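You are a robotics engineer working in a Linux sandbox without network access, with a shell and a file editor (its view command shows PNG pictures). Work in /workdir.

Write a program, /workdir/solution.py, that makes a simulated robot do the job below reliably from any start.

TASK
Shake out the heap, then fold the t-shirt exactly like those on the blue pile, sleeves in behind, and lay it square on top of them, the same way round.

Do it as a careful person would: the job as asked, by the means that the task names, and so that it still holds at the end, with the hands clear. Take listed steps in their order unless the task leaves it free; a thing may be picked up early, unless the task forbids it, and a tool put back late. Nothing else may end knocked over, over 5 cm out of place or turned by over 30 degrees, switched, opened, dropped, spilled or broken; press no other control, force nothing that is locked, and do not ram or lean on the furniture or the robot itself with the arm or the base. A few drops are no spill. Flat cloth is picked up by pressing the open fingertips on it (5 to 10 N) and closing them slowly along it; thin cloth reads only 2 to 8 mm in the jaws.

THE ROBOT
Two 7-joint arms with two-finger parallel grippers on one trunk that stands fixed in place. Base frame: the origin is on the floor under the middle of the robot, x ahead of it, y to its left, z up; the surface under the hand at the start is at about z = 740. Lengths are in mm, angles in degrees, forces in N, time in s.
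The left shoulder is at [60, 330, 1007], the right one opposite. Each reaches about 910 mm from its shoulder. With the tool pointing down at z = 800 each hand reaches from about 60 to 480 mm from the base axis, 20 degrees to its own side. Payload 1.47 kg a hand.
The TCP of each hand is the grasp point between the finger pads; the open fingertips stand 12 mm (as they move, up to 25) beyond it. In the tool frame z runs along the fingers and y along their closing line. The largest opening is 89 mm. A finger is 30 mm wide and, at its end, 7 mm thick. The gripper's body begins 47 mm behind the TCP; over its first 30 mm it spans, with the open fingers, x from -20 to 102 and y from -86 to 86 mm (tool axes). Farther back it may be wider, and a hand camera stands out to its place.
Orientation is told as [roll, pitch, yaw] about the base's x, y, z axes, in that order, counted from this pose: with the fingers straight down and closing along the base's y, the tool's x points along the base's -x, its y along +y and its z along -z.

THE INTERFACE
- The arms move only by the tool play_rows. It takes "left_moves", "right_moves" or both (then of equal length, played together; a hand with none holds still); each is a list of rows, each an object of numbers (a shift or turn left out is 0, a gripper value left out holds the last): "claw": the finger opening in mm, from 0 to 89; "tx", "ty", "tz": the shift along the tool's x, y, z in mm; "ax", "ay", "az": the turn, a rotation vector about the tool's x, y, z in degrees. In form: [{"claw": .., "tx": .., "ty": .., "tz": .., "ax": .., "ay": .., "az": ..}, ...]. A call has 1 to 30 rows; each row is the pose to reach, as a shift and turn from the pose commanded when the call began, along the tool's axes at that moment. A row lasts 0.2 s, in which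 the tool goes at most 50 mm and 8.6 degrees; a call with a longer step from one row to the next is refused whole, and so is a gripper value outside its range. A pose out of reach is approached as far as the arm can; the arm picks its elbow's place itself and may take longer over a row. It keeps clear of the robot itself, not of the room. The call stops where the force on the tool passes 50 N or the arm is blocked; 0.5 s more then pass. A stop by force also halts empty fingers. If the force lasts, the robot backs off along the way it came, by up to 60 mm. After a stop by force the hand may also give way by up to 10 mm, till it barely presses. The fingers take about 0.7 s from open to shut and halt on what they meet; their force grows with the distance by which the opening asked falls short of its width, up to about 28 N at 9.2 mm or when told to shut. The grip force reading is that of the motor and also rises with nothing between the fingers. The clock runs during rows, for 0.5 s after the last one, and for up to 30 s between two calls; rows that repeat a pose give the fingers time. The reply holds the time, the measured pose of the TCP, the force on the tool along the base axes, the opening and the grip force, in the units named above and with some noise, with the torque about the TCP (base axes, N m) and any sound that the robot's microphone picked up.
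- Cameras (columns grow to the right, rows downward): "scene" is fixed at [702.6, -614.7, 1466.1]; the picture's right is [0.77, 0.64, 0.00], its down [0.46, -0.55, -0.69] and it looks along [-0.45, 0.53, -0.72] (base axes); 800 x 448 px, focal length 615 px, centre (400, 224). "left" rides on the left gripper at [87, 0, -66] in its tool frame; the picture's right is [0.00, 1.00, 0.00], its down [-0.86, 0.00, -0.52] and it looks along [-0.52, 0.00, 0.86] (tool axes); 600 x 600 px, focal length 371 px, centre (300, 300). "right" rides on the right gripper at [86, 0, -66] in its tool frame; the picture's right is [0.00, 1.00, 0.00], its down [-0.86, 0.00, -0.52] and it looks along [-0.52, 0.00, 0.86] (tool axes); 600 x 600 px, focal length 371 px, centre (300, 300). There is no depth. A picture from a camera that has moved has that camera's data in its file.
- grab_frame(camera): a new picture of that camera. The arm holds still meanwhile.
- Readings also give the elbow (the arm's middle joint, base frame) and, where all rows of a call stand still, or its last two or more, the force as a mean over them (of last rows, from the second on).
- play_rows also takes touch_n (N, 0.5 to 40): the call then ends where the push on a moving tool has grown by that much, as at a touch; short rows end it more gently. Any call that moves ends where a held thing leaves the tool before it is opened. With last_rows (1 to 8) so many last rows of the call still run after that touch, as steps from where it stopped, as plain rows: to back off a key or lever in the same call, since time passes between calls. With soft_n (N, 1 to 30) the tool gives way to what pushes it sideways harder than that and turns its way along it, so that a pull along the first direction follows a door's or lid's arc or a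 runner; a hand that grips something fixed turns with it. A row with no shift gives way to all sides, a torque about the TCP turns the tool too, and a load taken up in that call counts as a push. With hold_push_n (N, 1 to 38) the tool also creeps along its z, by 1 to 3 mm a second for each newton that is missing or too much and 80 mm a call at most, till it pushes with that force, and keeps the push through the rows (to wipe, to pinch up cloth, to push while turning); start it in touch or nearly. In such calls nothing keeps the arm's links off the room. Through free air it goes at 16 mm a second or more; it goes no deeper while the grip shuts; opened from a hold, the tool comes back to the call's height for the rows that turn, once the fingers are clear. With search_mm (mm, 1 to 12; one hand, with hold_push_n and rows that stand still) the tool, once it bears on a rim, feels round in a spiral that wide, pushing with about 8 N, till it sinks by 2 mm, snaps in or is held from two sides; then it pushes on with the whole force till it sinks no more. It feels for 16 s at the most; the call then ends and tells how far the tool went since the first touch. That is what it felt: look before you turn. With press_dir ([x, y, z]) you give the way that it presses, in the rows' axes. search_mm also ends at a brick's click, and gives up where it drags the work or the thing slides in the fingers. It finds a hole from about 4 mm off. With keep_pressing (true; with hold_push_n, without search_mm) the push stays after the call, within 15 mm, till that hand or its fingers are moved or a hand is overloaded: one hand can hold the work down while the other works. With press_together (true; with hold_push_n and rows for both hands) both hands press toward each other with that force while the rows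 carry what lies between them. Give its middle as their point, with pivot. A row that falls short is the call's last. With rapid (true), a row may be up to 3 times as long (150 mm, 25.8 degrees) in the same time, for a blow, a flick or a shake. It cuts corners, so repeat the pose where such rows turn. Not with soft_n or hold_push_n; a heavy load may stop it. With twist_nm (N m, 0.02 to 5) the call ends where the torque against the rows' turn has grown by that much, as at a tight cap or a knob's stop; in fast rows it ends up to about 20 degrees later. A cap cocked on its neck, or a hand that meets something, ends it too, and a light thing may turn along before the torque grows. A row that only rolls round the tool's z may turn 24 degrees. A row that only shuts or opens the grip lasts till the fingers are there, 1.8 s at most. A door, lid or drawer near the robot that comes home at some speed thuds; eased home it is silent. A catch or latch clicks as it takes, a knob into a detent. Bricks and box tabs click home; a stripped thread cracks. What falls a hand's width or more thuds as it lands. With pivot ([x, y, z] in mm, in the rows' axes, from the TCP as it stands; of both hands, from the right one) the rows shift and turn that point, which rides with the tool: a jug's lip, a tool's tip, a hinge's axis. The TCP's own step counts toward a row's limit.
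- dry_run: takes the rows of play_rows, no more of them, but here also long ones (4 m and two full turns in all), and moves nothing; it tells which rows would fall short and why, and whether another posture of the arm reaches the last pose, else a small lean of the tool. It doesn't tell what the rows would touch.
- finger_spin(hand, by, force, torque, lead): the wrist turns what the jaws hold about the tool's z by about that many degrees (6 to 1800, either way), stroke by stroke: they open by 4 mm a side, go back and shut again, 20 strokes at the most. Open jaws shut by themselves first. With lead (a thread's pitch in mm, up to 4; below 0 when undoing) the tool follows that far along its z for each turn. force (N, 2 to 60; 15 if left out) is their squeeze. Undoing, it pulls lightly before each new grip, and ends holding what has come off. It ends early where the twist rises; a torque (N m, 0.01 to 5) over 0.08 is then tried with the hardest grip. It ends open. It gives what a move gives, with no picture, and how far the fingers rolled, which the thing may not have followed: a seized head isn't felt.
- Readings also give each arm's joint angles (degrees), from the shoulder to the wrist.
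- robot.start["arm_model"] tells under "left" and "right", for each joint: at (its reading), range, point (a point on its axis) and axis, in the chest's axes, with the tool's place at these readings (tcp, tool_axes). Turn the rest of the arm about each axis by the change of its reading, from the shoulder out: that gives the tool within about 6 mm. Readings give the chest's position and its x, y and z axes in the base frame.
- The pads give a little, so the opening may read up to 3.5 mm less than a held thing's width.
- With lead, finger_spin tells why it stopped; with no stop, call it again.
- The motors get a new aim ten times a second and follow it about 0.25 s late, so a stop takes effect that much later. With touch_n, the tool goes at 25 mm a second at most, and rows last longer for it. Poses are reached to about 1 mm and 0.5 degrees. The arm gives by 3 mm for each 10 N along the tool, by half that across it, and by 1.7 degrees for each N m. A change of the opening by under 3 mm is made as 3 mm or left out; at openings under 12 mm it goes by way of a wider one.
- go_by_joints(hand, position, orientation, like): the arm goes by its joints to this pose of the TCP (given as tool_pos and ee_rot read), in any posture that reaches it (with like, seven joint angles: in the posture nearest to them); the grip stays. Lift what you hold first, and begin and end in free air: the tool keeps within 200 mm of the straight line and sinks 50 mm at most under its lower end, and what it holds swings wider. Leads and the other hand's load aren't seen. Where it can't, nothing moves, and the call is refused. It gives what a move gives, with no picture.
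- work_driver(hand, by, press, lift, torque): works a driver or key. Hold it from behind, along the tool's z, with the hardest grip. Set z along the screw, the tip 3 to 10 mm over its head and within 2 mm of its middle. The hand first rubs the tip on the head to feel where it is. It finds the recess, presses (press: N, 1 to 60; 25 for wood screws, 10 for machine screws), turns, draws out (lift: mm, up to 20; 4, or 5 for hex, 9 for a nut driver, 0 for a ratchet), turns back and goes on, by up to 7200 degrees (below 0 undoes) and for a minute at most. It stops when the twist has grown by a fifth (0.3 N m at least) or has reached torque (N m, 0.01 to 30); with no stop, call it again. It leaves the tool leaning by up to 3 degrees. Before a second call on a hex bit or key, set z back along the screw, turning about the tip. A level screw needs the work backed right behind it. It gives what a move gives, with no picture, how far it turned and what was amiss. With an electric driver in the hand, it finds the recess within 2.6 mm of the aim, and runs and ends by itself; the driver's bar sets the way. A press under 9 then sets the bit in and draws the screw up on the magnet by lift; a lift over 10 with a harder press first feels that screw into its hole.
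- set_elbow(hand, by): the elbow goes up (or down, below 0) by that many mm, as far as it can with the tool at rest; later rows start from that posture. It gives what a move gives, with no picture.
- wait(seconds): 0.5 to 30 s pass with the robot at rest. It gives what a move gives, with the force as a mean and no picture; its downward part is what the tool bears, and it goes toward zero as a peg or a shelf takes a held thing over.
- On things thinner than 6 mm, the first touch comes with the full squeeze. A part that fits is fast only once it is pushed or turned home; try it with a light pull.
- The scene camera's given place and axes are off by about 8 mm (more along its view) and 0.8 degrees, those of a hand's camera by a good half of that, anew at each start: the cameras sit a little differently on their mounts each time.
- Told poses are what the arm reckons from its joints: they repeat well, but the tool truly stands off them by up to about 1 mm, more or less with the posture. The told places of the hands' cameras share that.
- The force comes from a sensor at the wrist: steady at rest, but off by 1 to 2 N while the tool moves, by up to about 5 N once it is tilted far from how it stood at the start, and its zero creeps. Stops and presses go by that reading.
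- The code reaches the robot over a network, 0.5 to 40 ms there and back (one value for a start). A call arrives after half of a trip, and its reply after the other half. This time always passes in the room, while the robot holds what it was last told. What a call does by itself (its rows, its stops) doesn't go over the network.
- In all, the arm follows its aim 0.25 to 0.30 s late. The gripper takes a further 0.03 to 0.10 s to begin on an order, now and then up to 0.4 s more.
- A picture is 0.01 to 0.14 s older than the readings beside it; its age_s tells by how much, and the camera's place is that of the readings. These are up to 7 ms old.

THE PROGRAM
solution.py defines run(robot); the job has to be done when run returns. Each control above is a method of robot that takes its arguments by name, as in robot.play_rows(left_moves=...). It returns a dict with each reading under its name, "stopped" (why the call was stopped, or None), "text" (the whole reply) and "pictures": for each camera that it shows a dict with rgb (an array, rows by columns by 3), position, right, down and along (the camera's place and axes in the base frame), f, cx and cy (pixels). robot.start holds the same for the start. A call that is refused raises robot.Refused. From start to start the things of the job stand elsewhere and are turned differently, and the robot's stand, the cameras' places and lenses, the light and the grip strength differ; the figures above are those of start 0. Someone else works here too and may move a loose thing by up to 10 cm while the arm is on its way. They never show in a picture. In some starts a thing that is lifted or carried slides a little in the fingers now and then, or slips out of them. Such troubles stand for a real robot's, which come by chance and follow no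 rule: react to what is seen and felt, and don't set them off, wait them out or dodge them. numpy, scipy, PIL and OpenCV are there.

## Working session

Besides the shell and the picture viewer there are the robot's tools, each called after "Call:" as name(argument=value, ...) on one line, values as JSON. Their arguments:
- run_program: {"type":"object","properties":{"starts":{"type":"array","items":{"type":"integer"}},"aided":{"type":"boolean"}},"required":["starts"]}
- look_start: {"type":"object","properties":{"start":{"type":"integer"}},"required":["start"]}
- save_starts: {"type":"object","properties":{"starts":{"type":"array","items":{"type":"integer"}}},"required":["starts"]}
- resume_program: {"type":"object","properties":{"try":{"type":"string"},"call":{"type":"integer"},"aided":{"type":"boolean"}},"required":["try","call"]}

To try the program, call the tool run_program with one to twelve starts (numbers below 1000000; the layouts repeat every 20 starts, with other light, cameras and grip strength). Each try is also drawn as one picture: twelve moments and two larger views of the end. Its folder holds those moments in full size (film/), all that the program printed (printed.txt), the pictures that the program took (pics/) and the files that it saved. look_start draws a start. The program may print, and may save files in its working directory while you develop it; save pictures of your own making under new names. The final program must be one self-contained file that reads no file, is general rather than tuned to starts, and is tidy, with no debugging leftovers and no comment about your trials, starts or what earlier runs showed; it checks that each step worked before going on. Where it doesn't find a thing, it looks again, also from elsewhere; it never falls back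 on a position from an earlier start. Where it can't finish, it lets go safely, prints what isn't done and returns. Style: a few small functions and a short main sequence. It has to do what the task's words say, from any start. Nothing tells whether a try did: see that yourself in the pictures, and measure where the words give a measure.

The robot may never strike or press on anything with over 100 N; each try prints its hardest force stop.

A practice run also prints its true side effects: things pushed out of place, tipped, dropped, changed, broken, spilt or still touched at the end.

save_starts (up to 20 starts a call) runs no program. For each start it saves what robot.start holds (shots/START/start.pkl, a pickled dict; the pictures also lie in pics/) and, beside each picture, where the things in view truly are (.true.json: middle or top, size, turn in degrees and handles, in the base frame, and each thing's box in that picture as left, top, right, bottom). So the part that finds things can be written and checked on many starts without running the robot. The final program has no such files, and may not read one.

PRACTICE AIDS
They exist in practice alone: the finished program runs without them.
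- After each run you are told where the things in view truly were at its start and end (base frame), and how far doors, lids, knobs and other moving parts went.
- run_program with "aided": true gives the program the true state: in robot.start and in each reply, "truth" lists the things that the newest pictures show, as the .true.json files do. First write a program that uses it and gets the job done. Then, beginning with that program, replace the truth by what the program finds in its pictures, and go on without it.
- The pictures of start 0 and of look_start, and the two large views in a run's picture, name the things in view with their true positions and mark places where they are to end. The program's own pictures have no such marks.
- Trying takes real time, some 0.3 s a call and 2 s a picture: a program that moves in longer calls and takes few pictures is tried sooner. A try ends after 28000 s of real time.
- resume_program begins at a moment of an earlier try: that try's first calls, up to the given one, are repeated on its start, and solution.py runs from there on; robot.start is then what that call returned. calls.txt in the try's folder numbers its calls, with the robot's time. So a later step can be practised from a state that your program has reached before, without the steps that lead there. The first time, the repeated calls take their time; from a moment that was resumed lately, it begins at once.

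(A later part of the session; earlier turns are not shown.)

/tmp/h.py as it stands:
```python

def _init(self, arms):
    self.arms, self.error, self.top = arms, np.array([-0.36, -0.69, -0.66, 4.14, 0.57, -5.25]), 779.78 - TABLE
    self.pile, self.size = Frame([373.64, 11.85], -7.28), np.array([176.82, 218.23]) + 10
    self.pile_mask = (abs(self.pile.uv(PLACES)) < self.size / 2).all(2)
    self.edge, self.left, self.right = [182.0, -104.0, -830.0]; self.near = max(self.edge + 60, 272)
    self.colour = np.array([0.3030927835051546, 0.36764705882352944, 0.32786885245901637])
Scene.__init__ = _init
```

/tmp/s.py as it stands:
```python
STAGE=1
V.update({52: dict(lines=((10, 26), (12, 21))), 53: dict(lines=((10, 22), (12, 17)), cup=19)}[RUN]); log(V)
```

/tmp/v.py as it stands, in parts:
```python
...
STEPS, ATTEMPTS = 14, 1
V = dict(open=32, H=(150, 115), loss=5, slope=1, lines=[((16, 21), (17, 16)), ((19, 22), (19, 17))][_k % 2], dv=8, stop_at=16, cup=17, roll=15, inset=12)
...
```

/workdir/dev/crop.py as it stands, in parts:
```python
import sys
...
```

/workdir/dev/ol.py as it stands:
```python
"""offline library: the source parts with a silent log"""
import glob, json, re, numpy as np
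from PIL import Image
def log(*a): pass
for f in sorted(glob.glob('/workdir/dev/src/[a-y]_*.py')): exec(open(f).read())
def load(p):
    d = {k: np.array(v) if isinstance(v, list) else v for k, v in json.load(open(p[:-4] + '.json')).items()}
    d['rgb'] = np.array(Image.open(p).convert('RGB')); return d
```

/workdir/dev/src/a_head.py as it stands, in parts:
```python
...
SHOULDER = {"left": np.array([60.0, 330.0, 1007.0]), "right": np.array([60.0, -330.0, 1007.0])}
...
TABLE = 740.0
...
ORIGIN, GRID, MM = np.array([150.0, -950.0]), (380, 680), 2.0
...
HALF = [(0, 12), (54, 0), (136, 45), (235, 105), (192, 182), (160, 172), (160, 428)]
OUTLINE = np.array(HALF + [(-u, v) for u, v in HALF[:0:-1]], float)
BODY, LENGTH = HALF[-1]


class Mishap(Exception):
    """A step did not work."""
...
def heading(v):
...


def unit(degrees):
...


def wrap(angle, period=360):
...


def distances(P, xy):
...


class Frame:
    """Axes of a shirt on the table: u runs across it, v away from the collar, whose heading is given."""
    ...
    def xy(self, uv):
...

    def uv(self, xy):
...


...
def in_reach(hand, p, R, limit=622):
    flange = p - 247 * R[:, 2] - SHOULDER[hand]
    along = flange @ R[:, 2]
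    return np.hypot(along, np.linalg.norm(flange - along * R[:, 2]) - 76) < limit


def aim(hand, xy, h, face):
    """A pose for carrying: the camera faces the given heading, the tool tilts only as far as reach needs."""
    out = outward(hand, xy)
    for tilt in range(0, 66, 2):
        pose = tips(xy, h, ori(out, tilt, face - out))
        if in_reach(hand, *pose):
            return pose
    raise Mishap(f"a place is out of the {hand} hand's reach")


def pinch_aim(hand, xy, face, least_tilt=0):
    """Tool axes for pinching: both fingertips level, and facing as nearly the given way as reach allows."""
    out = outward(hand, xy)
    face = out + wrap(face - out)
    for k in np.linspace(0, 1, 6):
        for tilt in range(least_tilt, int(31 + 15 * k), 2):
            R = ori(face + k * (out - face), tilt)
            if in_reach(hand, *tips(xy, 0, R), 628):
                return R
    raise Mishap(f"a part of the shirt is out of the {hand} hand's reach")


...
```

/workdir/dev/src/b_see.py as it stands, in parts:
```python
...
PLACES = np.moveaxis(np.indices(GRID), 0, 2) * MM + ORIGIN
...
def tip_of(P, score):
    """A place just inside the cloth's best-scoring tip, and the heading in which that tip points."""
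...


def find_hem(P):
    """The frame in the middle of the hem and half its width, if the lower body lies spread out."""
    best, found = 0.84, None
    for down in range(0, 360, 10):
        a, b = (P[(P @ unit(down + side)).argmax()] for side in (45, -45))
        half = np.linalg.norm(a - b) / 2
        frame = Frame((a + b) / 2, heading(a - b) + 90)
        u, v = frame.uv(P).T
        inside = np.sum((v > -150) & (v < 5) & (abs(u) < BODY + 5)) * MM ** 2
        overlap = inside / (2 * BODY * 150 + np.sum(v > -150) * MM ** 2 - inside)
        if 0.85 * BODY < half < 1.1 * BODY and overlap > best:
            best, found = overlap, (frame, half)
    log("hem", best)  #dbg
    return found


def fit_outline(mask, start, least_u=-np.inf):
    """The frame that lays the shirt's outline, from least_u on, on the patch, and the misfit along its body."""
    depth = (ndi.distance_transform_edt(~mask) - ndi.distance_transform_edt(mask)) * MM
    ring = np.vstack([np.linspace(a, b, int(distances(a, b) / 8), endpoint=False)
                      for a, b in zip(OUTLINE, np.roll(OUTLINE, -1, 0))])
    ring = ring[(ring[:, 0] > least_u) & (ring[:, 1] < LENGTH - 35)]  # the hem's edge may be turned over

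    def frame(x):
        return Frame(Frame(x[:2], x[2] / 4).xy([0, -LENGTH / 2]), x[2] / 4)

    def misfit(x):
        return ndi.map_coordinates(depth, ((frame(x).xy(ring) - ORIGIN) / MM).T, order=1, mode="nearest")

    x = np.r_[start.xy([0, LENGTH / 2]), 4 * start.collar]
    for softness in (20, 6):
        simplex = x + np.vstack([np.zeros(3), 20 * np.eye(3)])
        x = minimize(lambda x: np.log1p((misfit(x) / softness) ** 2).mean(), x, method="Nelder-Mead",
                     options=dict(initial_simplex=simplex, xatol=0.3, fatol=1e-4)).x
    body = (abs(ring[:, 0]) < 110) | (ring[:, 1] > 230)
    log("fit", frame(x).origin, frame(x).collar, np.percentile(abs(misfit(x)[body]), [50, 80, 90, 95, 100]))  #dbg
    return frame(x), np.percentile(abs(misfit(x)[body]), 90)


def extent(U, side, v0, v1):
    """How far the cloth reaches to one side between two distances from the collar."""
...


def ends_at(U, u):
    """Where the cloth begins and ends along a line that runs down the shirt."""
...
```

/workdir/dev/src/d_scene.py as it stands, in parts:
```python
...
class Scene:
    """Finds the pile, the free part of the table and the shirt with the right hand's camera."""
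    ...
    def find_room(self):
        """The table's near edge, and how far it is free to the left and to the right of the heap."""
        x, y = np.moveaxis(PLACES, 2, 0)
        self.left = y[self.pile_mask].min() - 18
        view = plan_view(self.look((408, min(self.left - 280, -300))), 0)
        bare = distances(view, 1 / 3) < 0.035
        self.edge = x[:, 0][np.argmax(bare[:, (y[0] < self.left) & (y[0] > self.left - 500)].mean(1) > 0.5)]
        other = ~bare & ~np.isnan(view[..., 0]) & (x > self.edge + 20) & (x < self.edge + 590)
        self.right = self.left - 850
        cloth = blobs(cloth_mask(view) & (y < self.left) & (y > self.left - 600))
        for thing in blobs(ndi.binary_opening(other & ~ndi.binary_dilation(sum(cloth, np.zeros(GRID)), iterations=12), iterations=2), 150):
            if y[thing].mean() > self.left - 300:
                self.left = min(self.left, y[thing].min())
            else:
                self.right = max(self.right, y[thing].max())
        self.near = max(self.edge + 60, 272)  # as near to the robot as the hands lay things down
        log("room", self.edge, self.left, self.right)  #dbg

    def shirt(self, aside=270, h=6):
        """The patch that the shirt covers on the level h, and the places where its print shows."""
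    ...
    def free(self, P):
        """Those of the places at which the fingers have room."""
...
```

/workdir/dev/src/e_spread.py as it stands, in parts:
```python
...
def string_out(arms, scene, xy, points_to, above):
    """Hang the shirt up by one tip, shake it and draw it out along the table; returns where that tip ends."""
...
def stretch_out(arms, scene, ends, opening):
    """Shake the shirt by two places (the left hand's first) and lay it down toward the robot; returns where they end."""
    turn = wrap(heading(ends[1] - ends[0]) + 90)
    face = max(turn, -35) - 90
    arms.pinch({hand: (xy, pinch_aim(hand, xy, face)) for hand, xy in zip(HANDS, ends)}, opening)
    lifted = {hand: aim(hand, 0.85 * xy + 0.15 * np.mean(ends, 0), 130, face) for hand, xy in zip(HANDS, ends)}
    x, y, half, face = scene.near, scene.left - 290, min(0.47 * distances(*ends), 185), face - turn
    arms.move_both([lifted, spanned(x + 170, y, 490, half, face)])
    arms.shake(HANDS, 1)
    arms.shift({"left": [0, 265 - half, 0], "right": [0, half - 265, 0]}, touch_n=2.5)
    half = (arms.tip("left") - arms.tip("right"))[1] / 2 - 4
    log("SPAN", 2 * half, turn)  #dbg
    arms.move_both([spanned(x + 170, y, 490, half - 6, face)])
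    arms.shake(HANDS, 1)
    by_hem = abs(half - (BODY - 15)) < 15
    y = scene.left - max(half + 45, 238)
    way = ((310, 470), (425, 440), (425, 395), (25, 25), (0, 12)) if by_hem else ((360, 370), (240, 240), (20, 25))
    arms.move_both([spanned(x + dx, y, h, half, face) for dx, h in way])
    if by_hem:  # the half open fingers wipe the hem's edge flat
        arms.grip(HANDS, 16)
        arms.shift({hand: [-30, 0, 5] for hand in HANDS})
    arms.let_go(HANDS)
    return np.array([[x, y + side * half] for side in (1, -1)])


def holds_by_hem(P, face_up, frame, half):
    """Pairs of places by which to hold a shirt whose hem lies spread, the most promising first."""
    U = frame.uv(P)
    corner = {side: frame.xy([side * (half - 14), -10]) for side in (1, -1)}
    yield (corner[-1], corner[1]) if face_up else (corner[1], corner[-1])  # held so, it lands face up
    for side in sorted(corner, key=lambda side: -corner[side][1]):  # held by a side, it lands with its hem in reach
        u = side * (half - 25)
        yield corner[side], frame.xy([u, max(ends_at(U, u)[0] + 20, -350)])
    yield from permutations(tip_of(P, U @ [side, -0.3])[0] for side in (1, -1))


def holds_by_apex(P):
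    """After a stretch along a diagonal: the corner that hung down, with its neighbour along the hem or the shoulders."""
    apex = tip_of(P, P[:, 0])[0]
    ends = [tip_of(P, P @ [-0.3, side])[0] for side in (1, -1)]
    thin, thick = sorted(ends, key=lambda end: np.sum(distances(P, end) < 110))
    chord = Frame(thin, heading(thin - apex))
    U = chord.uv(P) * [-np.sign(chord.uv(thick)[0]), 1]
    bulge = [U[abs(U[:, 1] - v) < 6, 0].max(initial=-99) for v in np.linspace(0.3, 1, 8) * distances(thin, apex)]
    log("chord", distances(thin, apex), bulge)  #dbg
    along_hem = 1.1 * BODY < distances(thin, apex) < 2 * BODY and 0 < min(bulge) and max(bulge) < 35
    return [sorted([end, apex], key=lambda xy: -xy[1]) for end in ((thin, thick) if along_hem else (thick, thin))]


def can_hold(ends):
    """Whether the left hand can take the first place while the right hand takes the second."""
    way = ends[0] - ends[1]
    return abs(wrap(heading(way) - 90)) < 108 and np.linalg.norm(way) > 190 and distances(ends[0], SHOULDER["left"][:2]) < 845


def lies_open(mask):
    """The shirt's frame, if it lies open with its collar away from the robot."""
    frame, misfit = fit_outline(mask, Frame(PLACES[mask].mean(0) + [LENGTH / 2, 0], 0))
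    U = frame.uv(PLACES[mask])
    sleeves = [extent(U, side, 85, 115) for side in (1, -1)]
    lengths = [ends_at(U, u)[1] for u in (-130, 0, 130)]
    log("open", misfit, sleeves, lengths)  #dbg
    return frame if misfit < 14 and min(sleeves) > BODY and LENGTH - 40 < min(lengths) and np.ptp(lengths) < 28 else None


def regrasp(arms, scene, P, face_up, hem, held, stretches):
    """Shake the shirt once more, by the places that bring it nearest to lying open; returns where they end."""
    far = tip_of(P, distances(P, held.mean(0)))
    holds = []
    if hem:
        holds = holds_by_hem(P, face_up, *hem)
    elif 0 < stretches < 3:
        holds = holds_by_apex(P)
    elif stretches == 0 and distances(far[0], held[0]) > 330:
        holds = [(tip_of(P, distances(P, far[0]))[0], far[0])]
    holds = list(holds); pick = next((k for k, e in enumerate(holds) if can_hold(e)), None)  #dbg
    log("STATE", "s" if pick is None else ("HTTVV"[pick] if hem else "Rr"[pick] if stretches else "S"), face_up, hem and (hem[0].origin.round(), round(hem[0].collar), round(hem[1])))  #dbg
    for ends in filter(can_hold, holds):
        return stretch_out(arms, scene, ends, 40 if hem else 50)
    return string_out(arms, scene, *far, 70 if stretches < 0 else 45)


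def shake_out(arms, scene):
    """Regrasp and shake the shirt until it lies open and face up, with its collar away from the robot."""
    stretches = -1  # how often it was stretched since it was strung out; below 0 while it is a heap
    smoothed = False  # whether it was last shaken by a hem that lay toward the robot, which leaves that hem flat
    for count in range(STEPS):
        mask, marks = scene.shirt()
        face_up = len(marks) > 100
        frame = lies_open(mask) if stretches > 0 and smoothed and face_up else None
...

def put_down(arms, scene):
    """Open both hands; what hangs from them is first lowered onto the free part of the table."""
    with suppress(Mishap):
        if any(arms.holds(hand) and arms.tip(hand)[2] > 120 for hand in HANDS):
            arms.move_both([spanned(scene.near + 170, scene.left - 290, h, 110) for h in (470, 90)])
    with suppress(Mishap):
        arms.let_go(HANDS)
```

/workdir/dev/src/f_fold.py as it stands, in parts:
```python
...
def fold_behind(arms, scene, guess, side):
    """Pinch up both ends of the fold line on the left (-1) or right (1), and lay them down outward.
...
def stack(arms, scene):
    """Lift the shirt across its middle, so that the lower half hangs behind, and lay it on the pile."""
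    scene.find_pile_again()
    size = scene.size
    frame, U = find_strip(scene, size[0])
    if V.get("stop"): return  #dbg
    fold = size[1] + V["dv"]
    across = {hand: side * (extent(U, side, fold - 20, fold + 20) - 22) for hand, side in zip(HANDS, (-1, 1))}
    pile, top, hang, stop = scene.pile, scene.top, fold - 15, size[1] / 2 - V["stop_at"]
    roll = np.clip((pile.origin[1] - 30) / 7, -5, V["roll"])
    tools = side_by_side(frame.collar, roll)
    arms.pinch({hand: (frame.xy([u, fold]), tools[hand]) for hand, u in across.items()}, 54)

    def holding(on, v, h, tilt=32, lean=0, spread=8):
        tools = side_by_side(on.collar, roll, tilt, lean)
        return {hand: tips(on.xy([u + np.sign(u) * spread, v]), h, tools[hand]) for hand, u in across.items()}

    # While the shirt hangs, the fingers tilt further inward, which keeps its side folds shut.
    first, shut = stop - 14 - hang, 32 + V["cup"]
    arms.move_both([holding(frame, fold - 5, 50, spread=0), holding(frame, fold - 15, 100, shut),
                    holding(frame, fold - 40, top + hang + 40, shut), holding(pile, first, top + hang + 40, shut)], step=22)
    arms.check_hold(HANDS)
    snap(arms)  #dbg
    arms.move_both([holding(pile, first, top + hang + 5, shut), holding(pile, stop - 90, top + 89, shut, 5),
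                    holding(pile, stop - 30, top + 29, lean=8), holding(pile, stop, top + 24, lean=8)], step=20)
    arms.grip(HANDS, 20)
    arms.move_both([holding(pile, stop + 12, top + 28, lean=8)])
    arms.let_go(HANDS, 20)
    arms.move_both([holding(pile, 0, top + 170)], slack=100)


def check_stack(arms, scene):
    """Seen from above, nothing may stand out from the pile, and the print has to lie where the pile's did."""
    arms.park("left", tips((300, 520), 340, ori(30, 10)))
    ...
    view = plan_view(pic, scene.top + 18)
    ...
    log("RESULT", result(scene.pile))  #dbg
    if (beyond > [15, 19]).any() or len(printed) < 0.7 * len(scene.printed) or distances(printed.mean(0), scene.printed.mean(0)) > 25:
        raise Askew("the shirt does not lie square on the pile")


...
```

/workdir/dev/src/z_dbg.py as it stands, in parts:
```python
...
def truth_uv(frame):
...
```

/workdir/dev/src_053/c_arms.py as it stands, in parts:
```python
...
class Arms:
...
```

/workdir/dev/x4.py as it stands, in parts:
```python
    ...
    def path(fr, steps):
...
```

View /tmp/m.png

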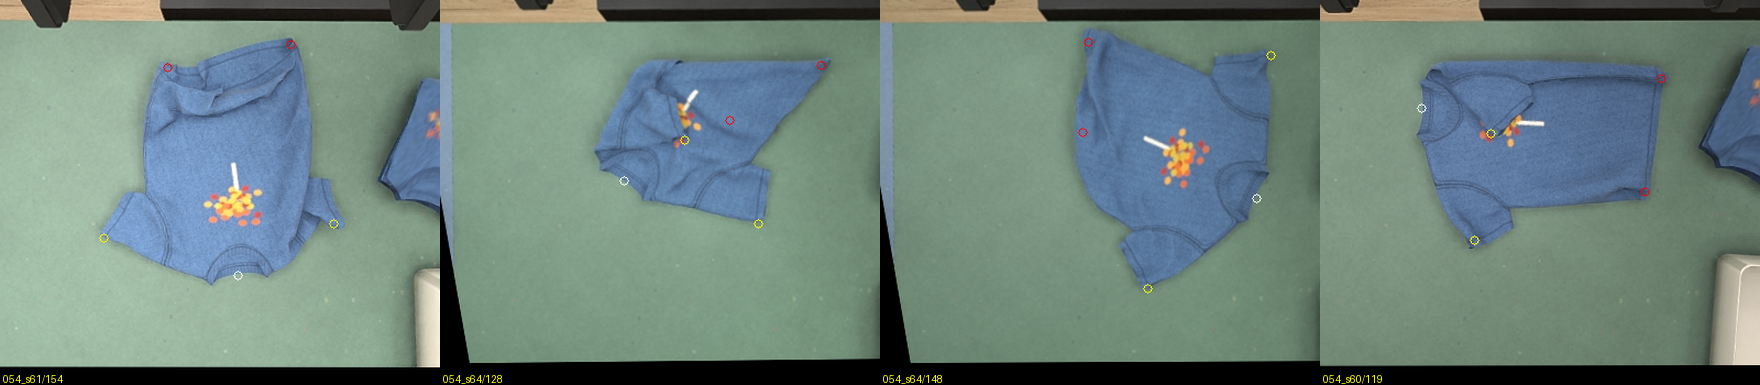

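```bash
cd /workdir; python3 - <<'EOF'
def sub(f, a, b, n=1):
    p='/workdir/dev/src/'+f; s=open(p).read(); assert s.count(a)==n, (f, a, s.count(a)); open(p,'w').write(s.replace(a,b))
def between(f, a, b, new):
    p='/workdir/dev/src/'+f; s=open(p).read(); i=s.index(a); j=s.index(b,i); open(p,'w').write(s[:i]+new+s[j:])
sub('a_head.py', "    return np.hypot(along, np.linalg.norm(flange - along * R[:, 2]) - 76) < limit\n",
 "    return np.linalg.norm(flange) > 212 and np.hypot(along, np.linalg.norm(flange - along * R[:, 2]) - 76) < limit\n")
sub('a_head.py', "    for tilt in range(0, 66, 2):\n", "    for tilt in sorted(range(-30, 66, 2), key=abs):\n")
sub('a_head.py', "def pinch_aim(hand, xy, face, least_tilt=0):", "def pinch_aim(hand, xy, face, best_tilt=0):")
sub('a_head.py', "        for tilt in range(least_tilt, int(31 + 15 * k), 2):\n", "        for tilt in sorted(range(-24, int(31 + 15 * k), 2), key=lambda tilt: abs(tilt - best_tilt)):\n")
between('b_see.py', 'def find_hem', 'def fit_outline', '''def find_hem(P, marks):
    """The frame in the middle of the hem and the hem's two corners, if the lower body lies spread out."""
    best, found = 0.84, None
    for down in range(0, 360, 10):
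        a, b = (P[(P @ unit(down + side)).argmax()] for side in (-45, 45))
        half = np.linalg.norm(a - b) / 2
        frame = Frame((a + b) / 2, heading(b - a) + 90)
        U = frame.uv(P)
        inside = np.sum((U[:, 1] > -150) & (U[:, 1] < 8) & (abs(U[:, 0]) < half + 15)) * MM ** 2
        score = min(inside / (300 * half + 1), inside / (np.sum(U[:, 1] > -150) * MM ** 2), 1)
        # A side of the body looks much the same, but it is longer, and the print is off its middle.
        score -= max(half - BODY + 6, 0) / 100 + max(BODY - 25 - half, 0) / 200
        score -= len(marks) > 40 and max(abs(frame.uv(marks)[:, 0].mean()) - 40, 0) / 400
        just_held = abs(wrap(frame.collar)) < 45  # then all of the shirt's length has to lie beyond it
        if score > best and not (just_held and ends_at(U, 0)[0] > 75 - LENGTH):
            best, found = score, (frame, [P[distances(P, corner) < 30].mean(0) for corner in (a, b)])
    log("hem", best)  #dbg
    return found if len(P) * MM ** 2 > 1.8 * BODY * 300 else None


''')
EOF
cat > /tmp/t3.py <<'EOF'
import sys, pickle; sys.path.insert(0,'/workdir/dev')
import ol
from ol import *
D=pickle.load(open('/tmp/ds.pkl','rb')); S=[]
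ol.log=lambda *a:S.append(a[1])
good=0
for s in D:
    if s['prev'] in ('mishap','-1') or '031_start20' in s['f']: continue
    mask=np.unpackbits(s['mask'])[:GRID[0]*GRID[1]].reshape(GRID).astype(bool); P=PLACES[mask]
    h=find_hem(P,s['marks']); C=s['C'][:2]; name=s['f'][14:].replace('_start','s').replace('plan_','')[:-4]
    if h:
        a,b=h[1]; err=min(max(distances(a,C[0]),distances(b,C[1])),max(distances(a,C[1]),distances(b,C[0])))
        if err>60 or S[-1]<0.9: print('FALSE' if err>60 else 'weak',name,s['prev'],s['act'],round(S[-1],2),round(h[0].collar),round(distances(a,b)/2),round(err),len(P)*4//1000, h[0].uv(a).round())
        good+=err<=60
    elif 240<distances(*C) and len(P)*4>86000: print('none',name,s['prev'],s['act'],round(distances(*C)),round(heading(C[0]-C[1])),len(P)*4//1000)
print(good)
EOF
python3 /tmp/t3.py
```

```text
none 031s21/049 string stretch 257 -123 87
FALSE 031s24/239 restretch hem 0.9 183 149 289 129 [-144.  -13.]
none 031s26/302 string stretch 289 122 86
none 031s27/050 string stretch 265 54 98
FALSE 031s27/105 restretch -1 0.91 19 126 402 103 [-126.  -15.]
FALSE 031s28/156 stretch -1 0.93 20 132 393 105 [-133.  -14.]
none 031s29/050 string stretch 258 59 100
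FALSE 031s29/103 restretch -1 0.91 19 128 400 101 [-129.  -14.]
none 031s31/049 string stretch 293 -125 86
FALSE 031s31/152 stretch -1 0.87 27 138 401 106 [-140.  -13.]
FALSE 032s34/131 stretch restretch 0.94 -5 143 360 118 [-139.   -7.]
FALSE 032s34/211 hem -1 0.95 14 128 366 96 [-126.  -13.]
none 032s37/050 string stretch 274 61 92
FALSE 032s37/115 restretch -1 0.88 14 140 359 109 [-138.   -9.]
FALSE 032s39/051 string stretch 0.86 244 130 420 87 [-132.  -13.]
FALSE 032s39/205 stretch -1 0.89 11 132 355 105 [-130.   -8.]
FALSE 032s42/156 stretch -1 0.9 24 131 389 107 [-134.  -15.]
FALSE 032s47/049 string stretch 0.89 246 134 411 90 [-138.  -14.]
FALSE 046s49/053 string stretch 0.85 246 139 409 88 [-142.  -14.]
none 046s50/146 string stretch 272 124 96
none 046s51/152 string stretch 261 -55 96
none 046s52/134 string stretch 273 51 94
none 046s52/139 stretch mishap 273 51 94
none 046s52/171 string stretch 255 -55 103
FALSE 046s53/066 string stretch 0.86 244 145 143 92 [-145.   -5.]
weak 046s53/087 stretch restretch 0.85 -71 111 17 115 [-110.  -13.]
none 046s55/052 string stretch 267 -127 86
none 046s56/052 string stretch 256 -126 88
none 046s56/164 string stretch 290 53 92
FALSE 046s57/054 string stretch 0.86 244 135 417 88 [-136.  -14.]
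none 054s60/062 S R 260 -120 86
FALSE 054s61/103 T s 0.88 109 142 402 115 [-145.  -13.]
weak 054s61/154 H H 0.86 5 115 17 125 [-111.   -4.]
weak 054s61/169 H s 0.86 5 115 18 125 [-112.   -4.]
FALSE 054s63/137 H r 0.85 218 147 258 123 [-146.  -14.]
none 054s63/155 r s 258 -48 87
FALSE 054s64/109 T V 0.91 109 146 417 110 [-148.  -14.]
weak 054s65/110 T V 0.9 -89 103 24 110 [-104.  -13.]
FALSE 054s65/177 R H 0.94 0 128 314 95 [-120.   -0.]
none 054s65/237 S R 248 115 86
none 054s67/051 S R 255 61 103
FALSE 054s73/062 S R 0.86 117 137 393 90 [-134.  -10.]
170
```

```bash
cd /workdir; python3 - <<'EOF'
def sub(f, a, b, n=1):
    p='/workdir/dev/src/'+f; s=open(p).read(); assert s.count(a)==n, (f, a, s.count(a)); open(p,'w').write(s.replace(a,b))
def between(f, a, b, new):
    p='/workdir/dev/src/'+f; s=open(p).read(); i=s.index(a); j=s.index(b,i); open(p,'w').write(s[:i]+new+s[j:])
sub('b_see.py', "        # A side of the body looks much the same, but it is longer, and the print is off its middle.\n", "        # Other edges may look much the same, but they differ in length and in where the print lies from them.\n")
sub('b_see.py', "max(abs(frame.uv(marks)[:, 0].mean()) - 40, 0) / 400", "max(distances(frame.uv(marks).mean(0), [0, PRINT - LENGTH]) - 80, 0) / 500")
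sub('b_see.py', "1.8 * BODY * 300", "0.68 * 2 * BODY * LENGTH")
sub('a_head.py', "BODY, LENGTH = HALF[-1]\n", "BODY, LENGTH = HALF[-1]\nPRINT = 148  # from the collar to the middle of the print\n")
sub('d_scene.py', '''        self.near = max(self.edge + 60, 272)  # as near to the robot as the hands lay things down
''', '''        # The hands lay things down no closer to the robot, and no further to the left, than they reach with ease.
        self.near, self.left = max(self.edge + 60, 272), min(self.left, -62)
''')
between('e_spread.py', 'def holds_by_hem', 'def holds_by_apex', '''def holds_by_hem(P, face_up, frame, corners):
    """Pairs of places by which to hold a shirt whose hem lies spread, the most promising first."""
    yield corners if face_up else corners[::-1]  # held so, it lands face up
    if abs(wrap(frame.collar)) < 45:  # held by its left side, it lands turned over and with its hem in reach
        yield corners[0], frame.xy([12 - extent(frame.uv(P), -1, -215, -185), -235])
    yield corners[::-1] if face_up else corners


def holds_by_sleeves(P, frame):
    return permutations(tip_of(P, frame.uv(P) @ [side, -0.3])[0] for side in (1, -1))


''')
between('e_spread.py', 'def can_hold', 'def put_down', '''def can_hold(ends):
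    """Whether the left hand can take the first place while the right hand takes the second."""
    way = ends[0] - ends[1]
    in_the_way = way[0] < -150 and ends[0][1] < -310 and way[1] < 150  # of the right arm
    return (abs(wrap(heading(way) - 90)) < 108 and np.linalg.norm(way) > 180 and not in_the_way
            and distances(ends[0], SHOULDER["left"][:2]) < 845)


def lies_open(mask, marks):
    """The shirt's frame, if it lies open and face up, with its collar away from the robot."""
    frame, misfit = fit_outline(mask, Frame(PLACES[mask].mean(0) + [LENGTH / 2, 0], 0))
    U = frame.uv(PLACES[mask])
    sleeves = [extent(U, side, 85, 115) for side in (1, -1)]
    lengths = [ends_at(U, u)[1] for u in (-130, 0, 130)]
    log("open", misfit, sleeves, lengths, len(marks), len(marks) and frame.uv(marks).mean(0), "neck", truth_uv(frame))  #dbg
    flat = misfit < 14 and min(sleeves) > BODY and LENGTH - 30 < min(lengths) and np.ptp(lengths) < 28
    return frame if flat and len(marks) > 300 and abs(frame.uv(marks)[:, 0].mean()) < 16 else None


def next_holds(P, marks, held, done):
    """What to take the shirt by next, and the pairs of places to choose from; done lists the holds so far."""
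    hem = find_hem(P, marks) if 1 < len(done) < 11 else None
    log("hem at", hem and (hem[0].origin.round(), round(hem[0].collar), round(distances(*hem[1]))))  #dbg
    if hem and done[-3:] == ["near hem"] * 3:
        return "sleeves", holds_by_sleeves(P, hem[0])
    if hem:
        face_up = len(marks) > 100
        return "near hem" if face_up and abs(wrap(hem[0].collar)) < 30 else "hem", holds_by_hem(P, face_up, *hem)
    if 1 < len(done) < 4:
        return "apex", holds_by_apex(P)
    far = tip_of(P, distances(P, held.mean(0)))[0]
    if len(done) == 1 and distances(far, held[0]) > 330:
        return "ends", [(tip_of(P, distances(P, far))[0], far)]
    return "tip", []


def shake_out(arms, scene):
    """Regrasp and shake the shirt until it lies open and face up, with its collar away from the robot."""
    done = []
    for count in range(STEPS):
        mask, marks = scene.shirt()
        # Only a shake by a hem that already lay toward the robot leaves that hem quite flat.
        frame = lies_open(mask, marks) if done[-1:] == ["near hem"] else None
        if frame:
            return frame
        P = scene.free(PLACES[mask])
        if not done:
            held = P.mean(0, keepdims=True) + min(30 * count, 150) * unit(137 * count)  # another tip at each try
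        hold, choices = next_holds(P, marks, held, done)
        choices = list(choices); pick = next((k for k, e in enumerate(choices) if can_hold(e)), None)  #dbg
        log("STATE", "s" if pick is None else {"sleeves": "VV", "near hem": "NTX", "hem": "HTh" if len(choices) == 3 else "Hh", "apex": "Rr", "ends": "S"}[hold][pick], len(marks) > 100)  #dbg
        ends = next(filter(can_hold, choices), None)
        try:
            if ends:
                held, done = stretch_out(arms, scene, ends, 40 if "hem" in hold else 50), done + [hold]
            else:
                held, done = string_out(arms, scene, *tip_of(P, distances(P, held.mean(0))), 45 if done else 70), ["tip"]
        except Mishap as trouble:
            log("MISHAP", trouble)  #dbg
            put_down(arms, scene)
            done = done + ["miss"] if isinstance(trouble, Missed) and len(done) > 1 and "miss" not in done else []
    raise Mishap("the shirt does not come to lie open")


''')
sub('e_spread.py', "    by_hem = abs(half - (BODY - 15)) < 15\n", "    by_edge = half < BODY\n")
sub('e_spread.py', "by_hem else", "by_edge else")
sub('e_spread.py', "    if by_hem:  # the half open fingers wipe the hem's edge flat", "    if by_edge:  # the half open fingers wipe that edge flat")
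s=open('/workdir/dev/src/f_fold.py').read()
s=s.replace('shut, 5),','shut, V["lean"] / 2),').replace('lean=8','lean=V["lean"]').replace("distances(printed.mean(0), scene.printed.mean(0)) > 25","(abs(printed.mean(0) - scene.printed.mean(0)) > [18, 38]).any()")
open('/workdir/dev/src/f_fold.py','w').write(s)
EOF
python3 /tmp/t3.py | grep -v -- "-1 0\|none"; grep -E "look|STATE" runs/054_start60/log.txt | cut -c1-40 | sed -n 6,22p; grep -n grab runs/054_start60/calls.txt | head -16; grep -E "^(calib|room|pile)" runs/054_start6[04]/log.txt
```

```text
FALSE 031s24/239 restretch hem 0.9 183 149 289 129 [-144.  -13.]
FALSE 032s34/131 stretch restretch 0.94 -5 143 360 118 [-139.   -7.]
weak 046s53/087 stretch restretch 0.85 -71 111 17 115 [-110.  -13.]
weak 054s61/103 T s 0.88 265 109 31 115 [-109.  -11.]
weak 054s61/154 H H 0.86 5 115 17 125 [-111.   -4.]
weak 054s61/169 H s 0.86 13 114 15 125 [-114.  -13.]
weak 054s63/137 H r 0.84 268 114 20 123 [-115.  -10.]
weak 054s64/109 T V 0.89 -90 105 17 110 [-108.  -13.]
weak 054s65/110 T V 0.9 -89 103 24 110 [-104.  -13.]
FALSE 054s65/177 R H 0.9 86 143 293 95 [-144.  -13.]
162
#15 look [[[591.0, -254.0, 741.0], [519.
#17 look [[[591.0, -254.0, 741.0], [519.
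#20 look [[[591.0, -254.0, 741.0], [519.
STATE s False None
#32 look [[[420.0, -382.0, 782.0], [452.
STATE s False None
#44 look [[[472.0, -560.0, 745.0], [415.
STATE S False None
#62 look [[[281.0, -632.0, 744.0], [411.
STATE R False None
#80 look [[[544.0, -536.0, 742.0], [524.
STATE H False [[534.0, -382.0], 185, 146
#100 look [[[246.0, -482.0, 759.0], [241
STATE T False [[235.0, -329.0], 2, 151]
#119 look [[[498.0, -160.0, 741.0], [292
STATE V True [[448.0, -522.0], 107, 157]
#138 look [[[284.0, -126.0, 744.0], [438
4:4 7.7 s grab_frame
6:6 10.1 s grab_frame
8:8 12.9 s grab_frame
10:10 15.7 s grab_frame
12:12 18.7 s grab_frame
15:15 21.3 s grab_frame
17:17 23.2 s grab_frame
20:20 26.1 s grab_frame
32:32 55.2 s grab_frame
44:44 82.3 s grab_frame
62:62 127.8 s grab_frame
80:80 172.0 s grab_frame
100:100 217.6 s grab_frame
119:119 268.0 s grab_frame
138:138 313.6 s grab_frame
157:157 365.3 s grab_frame
runs/054_start60/log.txt:pile? [376.68, 50.03] -23.96 [178.09, 220.13] 0.9
runs/054_start60/log.txt:calibration 4 [0.26, 0.15, 0.21, -2.88, 1.32, 1.63, 335.48, 69.39, 779.01] 0.66
runs/054_start60/log.txt:pile? [370.76, 54.22] -23.96 [179.31, 220.13] 0.9
runs/054_start60/log.txt:room 182.0 -80.0 -830.0
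runs/054_start64/log.txt:pile? [438.61, 159.92] -15.59 [174.9, 215.8] 0.88
runs/054_start64/log.txt:calibration 4 [0.43, 0.21, 0.66, -0.58, 0.8, 8.19, 393.64, 171.7, 775.92] 3.72
runs/054_start64/log.txt:pile? [429.17, 162.89] -14.93 [176.24, 217.98] 0.89
runs/054_start64/log.txt:room 182.0 38.0 -730.0
```

```bash
cd /workdir; sed -i 's/1 < len(done) < 11/1 < len(done) < 13/; s/^    done = \[\]$/    done = []\n    done, held = _S.pop("done", []), np.array([[272.0, -330]])  #dbg/' dev/src/e_spread.py
cat > dev/harness.py <<'EOF'
"""usage: harness.py run_start -> /tmp/h.py, which sets up the Scene as that try found it"""
import sys,re
L=open(f'/workdir/runs/{sys.argv[1]}/log.txt').read().splitlines()
num=lambda l:[float(x) for x in re.findall(r"-?\d+\.?\d*",l)]
k=next(i for i,l in enumerate(L) if l.startswith('room'))
c=num(next(l for l in L if l.startswith('calibration'))); p=num([l for l in L[:k] if l.startswith('pile?')][-1]); r=num(L[k])
open('/tmp/h.py','w').write(f'''
import os
RUN = int(os.path.basename(os.getcwd())[:3])
def _init(self, arms):
    self.arms, self.error, self.top, self.colour = arms, np.array({c[1:7]}), {c[9]} - TABLE, None
    self.pile, self.size = Frame({p[:2]}, {p[2]}), np.array({p[3:5]}) + 10
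    self.pile_mask = (abs(self.pile.uv(PLACES)) < self.size / 2).all(2)
    self.printed = np.tile([4, 36.0], (570, 1))
    self.edge, self.left, self.right = {r}; self.near, self.left = max(self.edge + 60, 272), min(self.left, -62)
Scene.__init__ = _init
''')
EOF
cat > /tmp/v.py <<'EOF'
STEPS, ATTEMPTS = 14, 1
V = dict(open=32, H=(150, 115), loss=5, slope=1, lines=((18, 22), (18, 17)), dv=8, stop_at=16, cup=17, roll=15, inset=12, lean=-8)
EOF
python3 dev/harness.py 054_start60; echo '_S["done"] = ["tip", "ends", "apex", "hem"]; STEPS=6' > /tmp/s.py; python3 dev/build.py /tmp/v.py /tmp/h.py /tmp/s.py
```

```text
803 lines
```

Call:
resume_program(try="054_start60", call=97, aided=true)

```text
start 60: the program ran to its end; ended at 491 s after 126 calls; force stops 0; side effects: none; picture: runs/055_start60/film.png
truly, at the start (base frame, mm): blue painting t-shirt middle [512.0, -259.0, 772.0], its own corners (two of the hem, then the upper outer ends) [[591.0, -254.0, 741.0], [519.0, -263.0, 741.0], [463.0, -161.0, 741.0], [567.0, -336.0, 741.0]], the middle of its top edge [428.0, -237.0, 745.0], 21% lying open; folded painting t-shirt middle [370.0, 54.0, 771.0], turned -113.0 degrees; folded painting t-shirt middle [379.0, 58.0, 750.0], turned -116.0 degrees
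truly, at the end (base frame, mm): blue painting t-shirt middle [349.0, 65.0, 795.0], its own corners (two of the hem, then the upper outer ends) [[441.0, 131.0, 760.0], [363.0, 6.0, 790.0], [413.0, 25.0, 785.0], [380.0, 46.0, 787.0]], the middle of its top edge [465.0, 10.0, 783.0], 33% lying open; folded painting t-shirt middle [370.0, 54.0, 771.0], turned -113.0 degrees; folded painting t-shirt middle [379.0, 58.0, 750.0], turned -116.0 degrees
Not done: the shirt does not lie square on the pile
```

```bash
cd /workdir; python3 dev/summ.py 055 'open|side|MISHAP|RESTART|MISSED|CHECK|RESULT|Traceback|\w*Error|SHORT|box|hem at|UNTW'; python3 dev/crop.py 5 0.9 150,850,-750,150 runs/055_start60/plan_*
```

```text
055_start60 T(238)H^(295)N^(305) F F || 
     hem at [[235, -330], 2, 282]
     hem at [[391, -177], -89, 285]
     hem at [[250, -307], -1, 278]
     open 3.93 [202.18, 190.07] [430.51, 430.57, 436.56] 1443 [-1.92, 154.93] neck [3, 8]
     side -1 [664.09, -339.17] -1.73 3.7 [-1.98, 154.88] [[169, 175], [192, 202], [194, 186], [159, 160], [159, 158], [159, 158], [161, 157]] neck [3, 8]
     side 1 [674.91, -212.5] -5.1 7.34 [-6.59, 153.35] [[94, 171], [92, 240], [90, 203], [88, 157], [85, 157], [80, 160], [75, 163]] neck [-10, 10]
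     box [670.99, -212.17] -3.18 [177.28, 439.54] [1.72, 150.63] [[87, 89], [89, 88], [85, 86], [86, 85], [85, 83], [83, 81], [82, 77]] neck [4, 11]
     CHECK [20.36, 15.08] [-115.21, -113.55] [106.27, 130.18] 621 [-0.03, 31.83] 579 [2.16, 37.71] [189.7, 230.21]
     RESULT {'corners': [[85, 117], [95, -90], [-96, -95], [-87, 125]], 'neck': [3, -105], 'own': [[-99, -35], [47, -12], [10, -51], [3, -12]], 'top': 820, 'est': [[-1, 0], -1]}
     RESTART the shirt does not lie square on the pile
```

View /tmp/m.png

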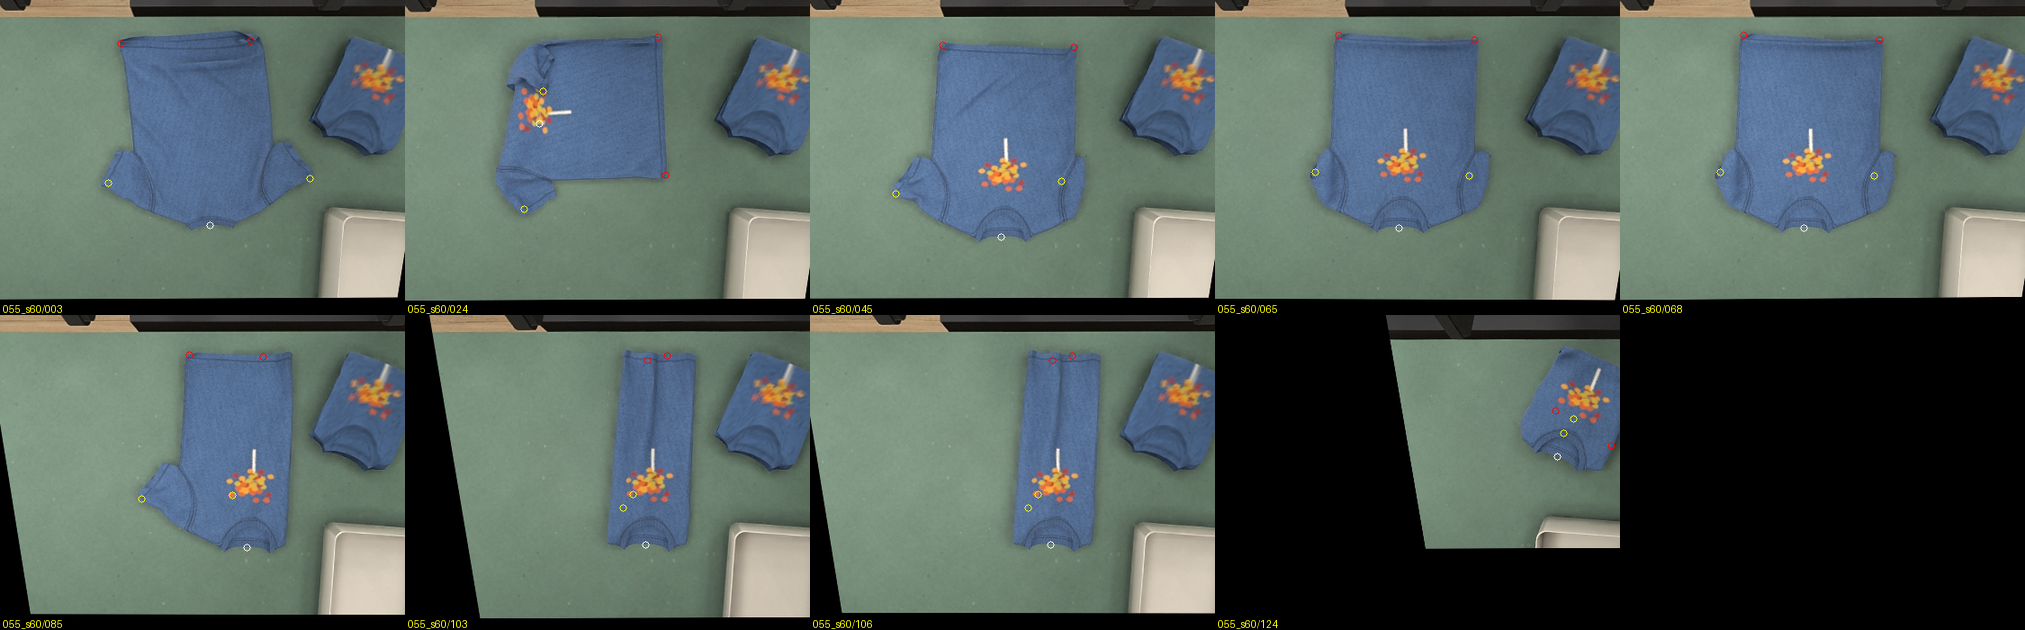

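```bash
cd /workdir; grep -n grab runs/055_start60/calls.txt | tail -4; tail -32 runs/055_start60/log.txt | cut -c1-250 | grep -v look | head -26; sed -i 's/fold + 20) - 22) for/fold + 20) - V["in"]) for/; s/lean=0, spread=8/lean=0, spread=V["spread"]/' dev/src/f_fold.py; sed -i 's/lean=-8)/lean=-8, spread=8); V["in"] = 22/' /tmp/v.py; cat > /tmp/x.py <<'EOF'
def _run(robot):
    arms = Arms(robot); scene = Scene(arms)
    frame = Frame([655, -336], 0) if STAGE < 2 else Frame([660, -215], 0)
    for side in (-1, 1)[max(STAGE - 1, 0):]:
        frame = fold_behind(arms, scene, frame, side)
    stack(arms, scene)
    check_stack(arms, scene)
EOF
cat > /tmp/s.py <<'EOF'
STAGE=3
V.update({56: {"in": 42, "spread": 5, "cup": 12}, 57: {"in": 52, "spread": 4, "cup": 5}}[RUN]); log(V)
EOF
python3 dev/build.py /tmp/v.py /tmp/h.py /tmp/x.py /tmp/s.py
```

```text
200:200 443.7 s grab_frame
203:203 447.8 s grab_frame
212:212 470.0 s grab_frame
221:221 488.6 s grab_frame
#101 [995s 441]  claw89  | l [303, 521, 339] F[-0.3, 0.2, 0.2] w88.8 g0 j[23, -55, -34, 129, -32, 91, 26]
#102 [996s 444]  claw89  | r [408, -119, 566] F[0.2, -0.4, -0.8] w88.8 g0 j[-21, -13, 44, 68, 1, 103, 24]
pile? [451.61, -195.16] 176.42 [170.54, 420.06] 0.93
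pile? [370.19, 54.75] -23.84 [179.7, 220.21] 0.9
#104 [999s 447]  claw89  | l [379, 250, 339] F[0.0, 0.2, 0.0] w88.8 g0 j[48, -40, -23, 128, -17, 80, 16]
#105 [999s 448]  claw89  | r [399, -210, 565] F[-0.7, -0.1, -0.8] w88.8 g0 j[-20, -22, 26, 78, 8, 102, 10]
box [670.99, -212.17] -3.18 [177.28, 439.54] [1.72, 150.63] [[87, 89], [89, 88], [85, 86], [86, 85], [85, 83], [83, 81], [82, 77]] neck [4.0, 11.0]
#107 [1002s 451]  claw54  | r [430, -263, 80] F[0.0, -0.3, -0.5] w54.0 g0 j[12, -3, -18, 146, 47, 51, -128]
#108 [1003s 454]  claw54  | l [437, -134, 79] F[0.2, 0.1, -0.1] w53.5 g0 j[78, 28, -34, 112, 61, 40, -91]
#109 [1004s 455]   | l [437, -137, 42] F[-0.3, 0.3, 0.8] w53.5 g0 j[74, 32, -30, 111, 67, 38, -97] | r [431, -262, 40] F[-0.2, -0.3, -0.5] w54.0 g0 j[12, 4, -18, 145, 54, 48, -137]
#110 [1008s 457] touch_n stopped in row 2 (left hand): touch; the commanded pose now li | l [436, -135, 3] F[-0.1, -0.1, 1.5] w53.5 g0 j[73, 37, -28, 110, 73, 36, -102]
#111 [1017s 460] hold_push_n press_dir claw[40, 26, 0]  | l [438, -135, 4] F[0.8, 0.2, 6.2] w5.7 g22 j[73, 37, -28, 110, 73, 36, -102]
#112 [1029s 462] touch_n stopped in row 2 (right hand): touch; the commanded pose now l | r [430, -261, 3] F[0.4, -0.3, 0.9] w54.0 g0 j[11, 11, -16, 144, 61, 46, -144]
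#113 [1041s 464] hold_push_n press_dir claw[40, 26, 0]  | r [431, -261, 5] F[-0.4, 0.3, 7.3] w6.1 g21 j[11, 11, -16, 144, 62, 46, -144]
#114 [1066s 470]   | l [525, 63, 301] F[-1.1, -2.0, -0.6] w5.7 g21 j[44, 19, -41, 90, 54, 96, -116] | r [470, -65, 298] F[0.6, 1.5, -0.8] w5.7 g20 j[15, -22, 6, 139, 64, 41, -88]
SNAP half 69.63 [[-85.0, 18.0, -172.0], [33.0, 30.0, -162.0], [17.0, 19.0, -170.0], [7.0, 27.0, -133.0]]
#116 [1088s 475]   | l [308, 162, 65] F[-0.3, -1.4, 0.5] w5.7 g21 j[55, -12, -38, 154, 27, 50, -114] | r [252, 30, 63] F[1.0, 0.9, -0.4] w5.7 g21 j[37, -4, 30, 152, 116, 8, -110]
#117 [1092s 476]  claw20  | l [309, 163, 64] F[0.0, 0.0, -0.1] w19.5 g0 j[55, -12, -38, 154, 26, 50, -113] | r [251, 30, 62] F[0.0, -0.4, -0.4] w19.5 g0 j[37, -4, 30, 152, 117, 8, -110]
#118 [1096s 476]   | l [297, 166, 66] F[0.2, 0.1, 0.2] w19.5 g1 j[53, -15, -37, 156, 25, 49, -112] | r [241, 36, 67] F[0.1, -0.4, -0.5] w19.5 g0 j[38, -5, 32, 152, 119, 8, -110]
#119 [1099s 477]  claw20  | l [298, 166, 66] F[0.0, 0.2, 0.1] w19.5 g0 j[54, -15, -37, 156, 25, 50, -112] | r [240, 35, 67] F[0.1, -0.4, -0.5] w19.5 g0 j[38, -6, 32, 152, 119, 8, -110]
#120 [1103s 478]   | l [312, 185, 151] F[-0.1, -0.1, -0.1] w19.5 g0 j[47, -26, -34, 149, 14, 65, -102] | r [233, 6, 147] F[-0.1, -0.5, -0.5] w19.5 g0 j[43, -33, 24, 165, 68, 19, -56]
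#121 [1104s 480]   | l [399, 120, 208] F[-0.1, -0.1, 0.0] w19.5 g0 j[54, -15, -34, 132, 22, 64, -104] | r [341, -9, 210] F[0.0, -0.2, -0.3] w19.5 g0 j[28, -29, 19, 153, 46, 28, -56]
#122 [1107s 485]  claw89  | l [301, 520, 340] F[-0.2, -0.2, 0.0] w88.4 g0 j[-18, -42, -14, 131, -10, 80, 2]
#123 [1109s 489]  claw89  | r [351, 53, 420] F[0.0, -0.5, -0.6] w88.4 g0 j[-26, -22, 67, 91, 8, 82, 43]
CHECK [20.36, 15.08] [-115.21, -113.55] [106.27, 130.18] 621 [-0.03, 31.83] 579 [2.16, 37.71] [189.7, 230.21]
RESULT {'corners': [[85.0, 117.0], [95.0, -90.0], [-96.0, -95.0], [-87.0, 125.0]], 'neck': [3.0, -105.0], 'own': [[-99.0, -35.0], [47.0, -12.0], [10.0, -51.0], [3.0, -12.0]], 'top': 820.0, 'est': [[-1.0, 0.0], -1]}
811 lines
```

Call:
resume_program(try="055_start60", call=199, aided=true)

```text
start 60: the program ran to its end; ended at 474 s after 16 calls; force stops 0; side effects: none; picture: runs/056_start60/film.png
truly, at the start (base frame, mm): blue painting t-shirt middle [512.0, -259.0, 772.0], its own corners (two of the hem, then the upper outer ends) [[591.0, -254.0, 741.0], [519.0, -263.0, 741.0], [463.0, -161.0, 741.0], [567.0, -336.0, 741.0]], the middle of its top edge [428.0, -237.0, 745.0], 21% lying open; folded painting t-shirt middle [370.0, 54.0, 771.0], turned -113.0 degrees; folded painting t-shirt middle [379.0, 58.0, 750.0], turned -116.0 degrees
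truly, at the end (base frame, mm): blue painting t-shirt middle [461.0, -206.0, 748.0], its own corners (two of the hem, then the upper outer ends) [[238.0, -167.0, 743.0], [260.0, -225.0, 744.0], [562.0, -270.0, 741.0], [535.0, -247.0, 745.0]], the middle of its top edge [646.0, -231.0, 742.0], 48% lying open; folded painting t-shirt middle [370.0, 54.0, 771.0], turned -113.0 degrees; folded painting t-shirt middle [379.0, 58.0, 750.0], turned -116.0 degrees; washing basket middle [769.0, 73.0, 782.0], turned 86.0 degrees
EXC
```

Call:
resume_program(try="055_start60", call=199, aided=true)

```text
start 60: the program ran to its end; ended at 465 s after 15 calls; force stops 0; side effects: none; picture: runs/057_start60/film.png
truly, at the start (base frame, mm): blue painting t-shirt middle [512.0, -259.0, 772.0], its own corners (two of the hem, then the upper outer ends) [[591.0, -254.0, 741.0], [519.0, -263.0, 741.0], [463.0, -161.0, 741.0], [567.0, -336.0, 741.0]], the middle of its top edge [428.0, -237.0, 745.0], 21% lying open; folded painting t-shirt middle [370.0, 54.0, 771.0], turned -113.0 degrees; folded painting t-shirt middle [379.0, 58.0, 750.0], turned -116.0 degrees
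truly, at the end (base frame, mm): blue painting t-shirt middle [466.0, -203.0, 749.0], its own corners (two of the hem, then the upper outer ends) [[240.0, -168.0, 742.0], [251.0, -211.0, 744.0], [578.0, -266.0, 741.0], [548.0, -244.0, 745.0]], the middle of its top edge [660.0, -216.0, 742.0], 49% lying open; folded painting t-shirt middle [370.0, 54.0, 771.0], turned -113.0 degrees; folded painting t-shirt middle [379.0, 58.0, 750.0], turned -116.0 degrees; washing basket middle [769.0, 73.0, 782.0], turned 86.0 degrees
EXC
```

```bash
cd /workdir; cat > dev/show3.py <<'EOF'
"""usage: show3.py run_start... -> /tmp/m.png: the hanging snap and the last hand picture of each try"""
import sys,glob
from PIL import Image, ImageDraw
T=[]
for d in sys.argv[1:]:
    t=Image.new('RGB',(400,800))
    try:
        t.paste(Image.open(sorted(glob.glob(f'/workdir/runs/{d}/snap*'))[-1]).crop((340,0,700,360)).resize((400,400),Image.LANCZOS),(0,0))
        t.paste(Image.open(sorted(glob.glob(f'/workdir/runs/{d}/pics/*right.png'))[-1]).crop((165,135,435,405)).resize((400,400),Image.LANCZOS),(0,400))
    except IndexError: pass
    ImageDraw.Draw(t).text((3,788),d,fill=(255,255,0)); T.append(t)
M=Image.new('RGB',(400*min(len(T),4),800*((len(T)+3)//4)))
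for k,t in enumerate(T): M.paste(t,(400*(k%4),800*(k//4)))
M.save('/tmp/m.png')
EOF
for r in 056 057; do grep -E "^(SNAP|CHECK|RESULT|Trace|.*Error|SHORT|.*Mishap)" runs/${r}_start60/log.txt | cut -c1-260; done; python3 dev/show3.py 055_start60 056_start60 057_start60
```

```text
Traceback (most recent call last):
Traceback (most recent call last):
```

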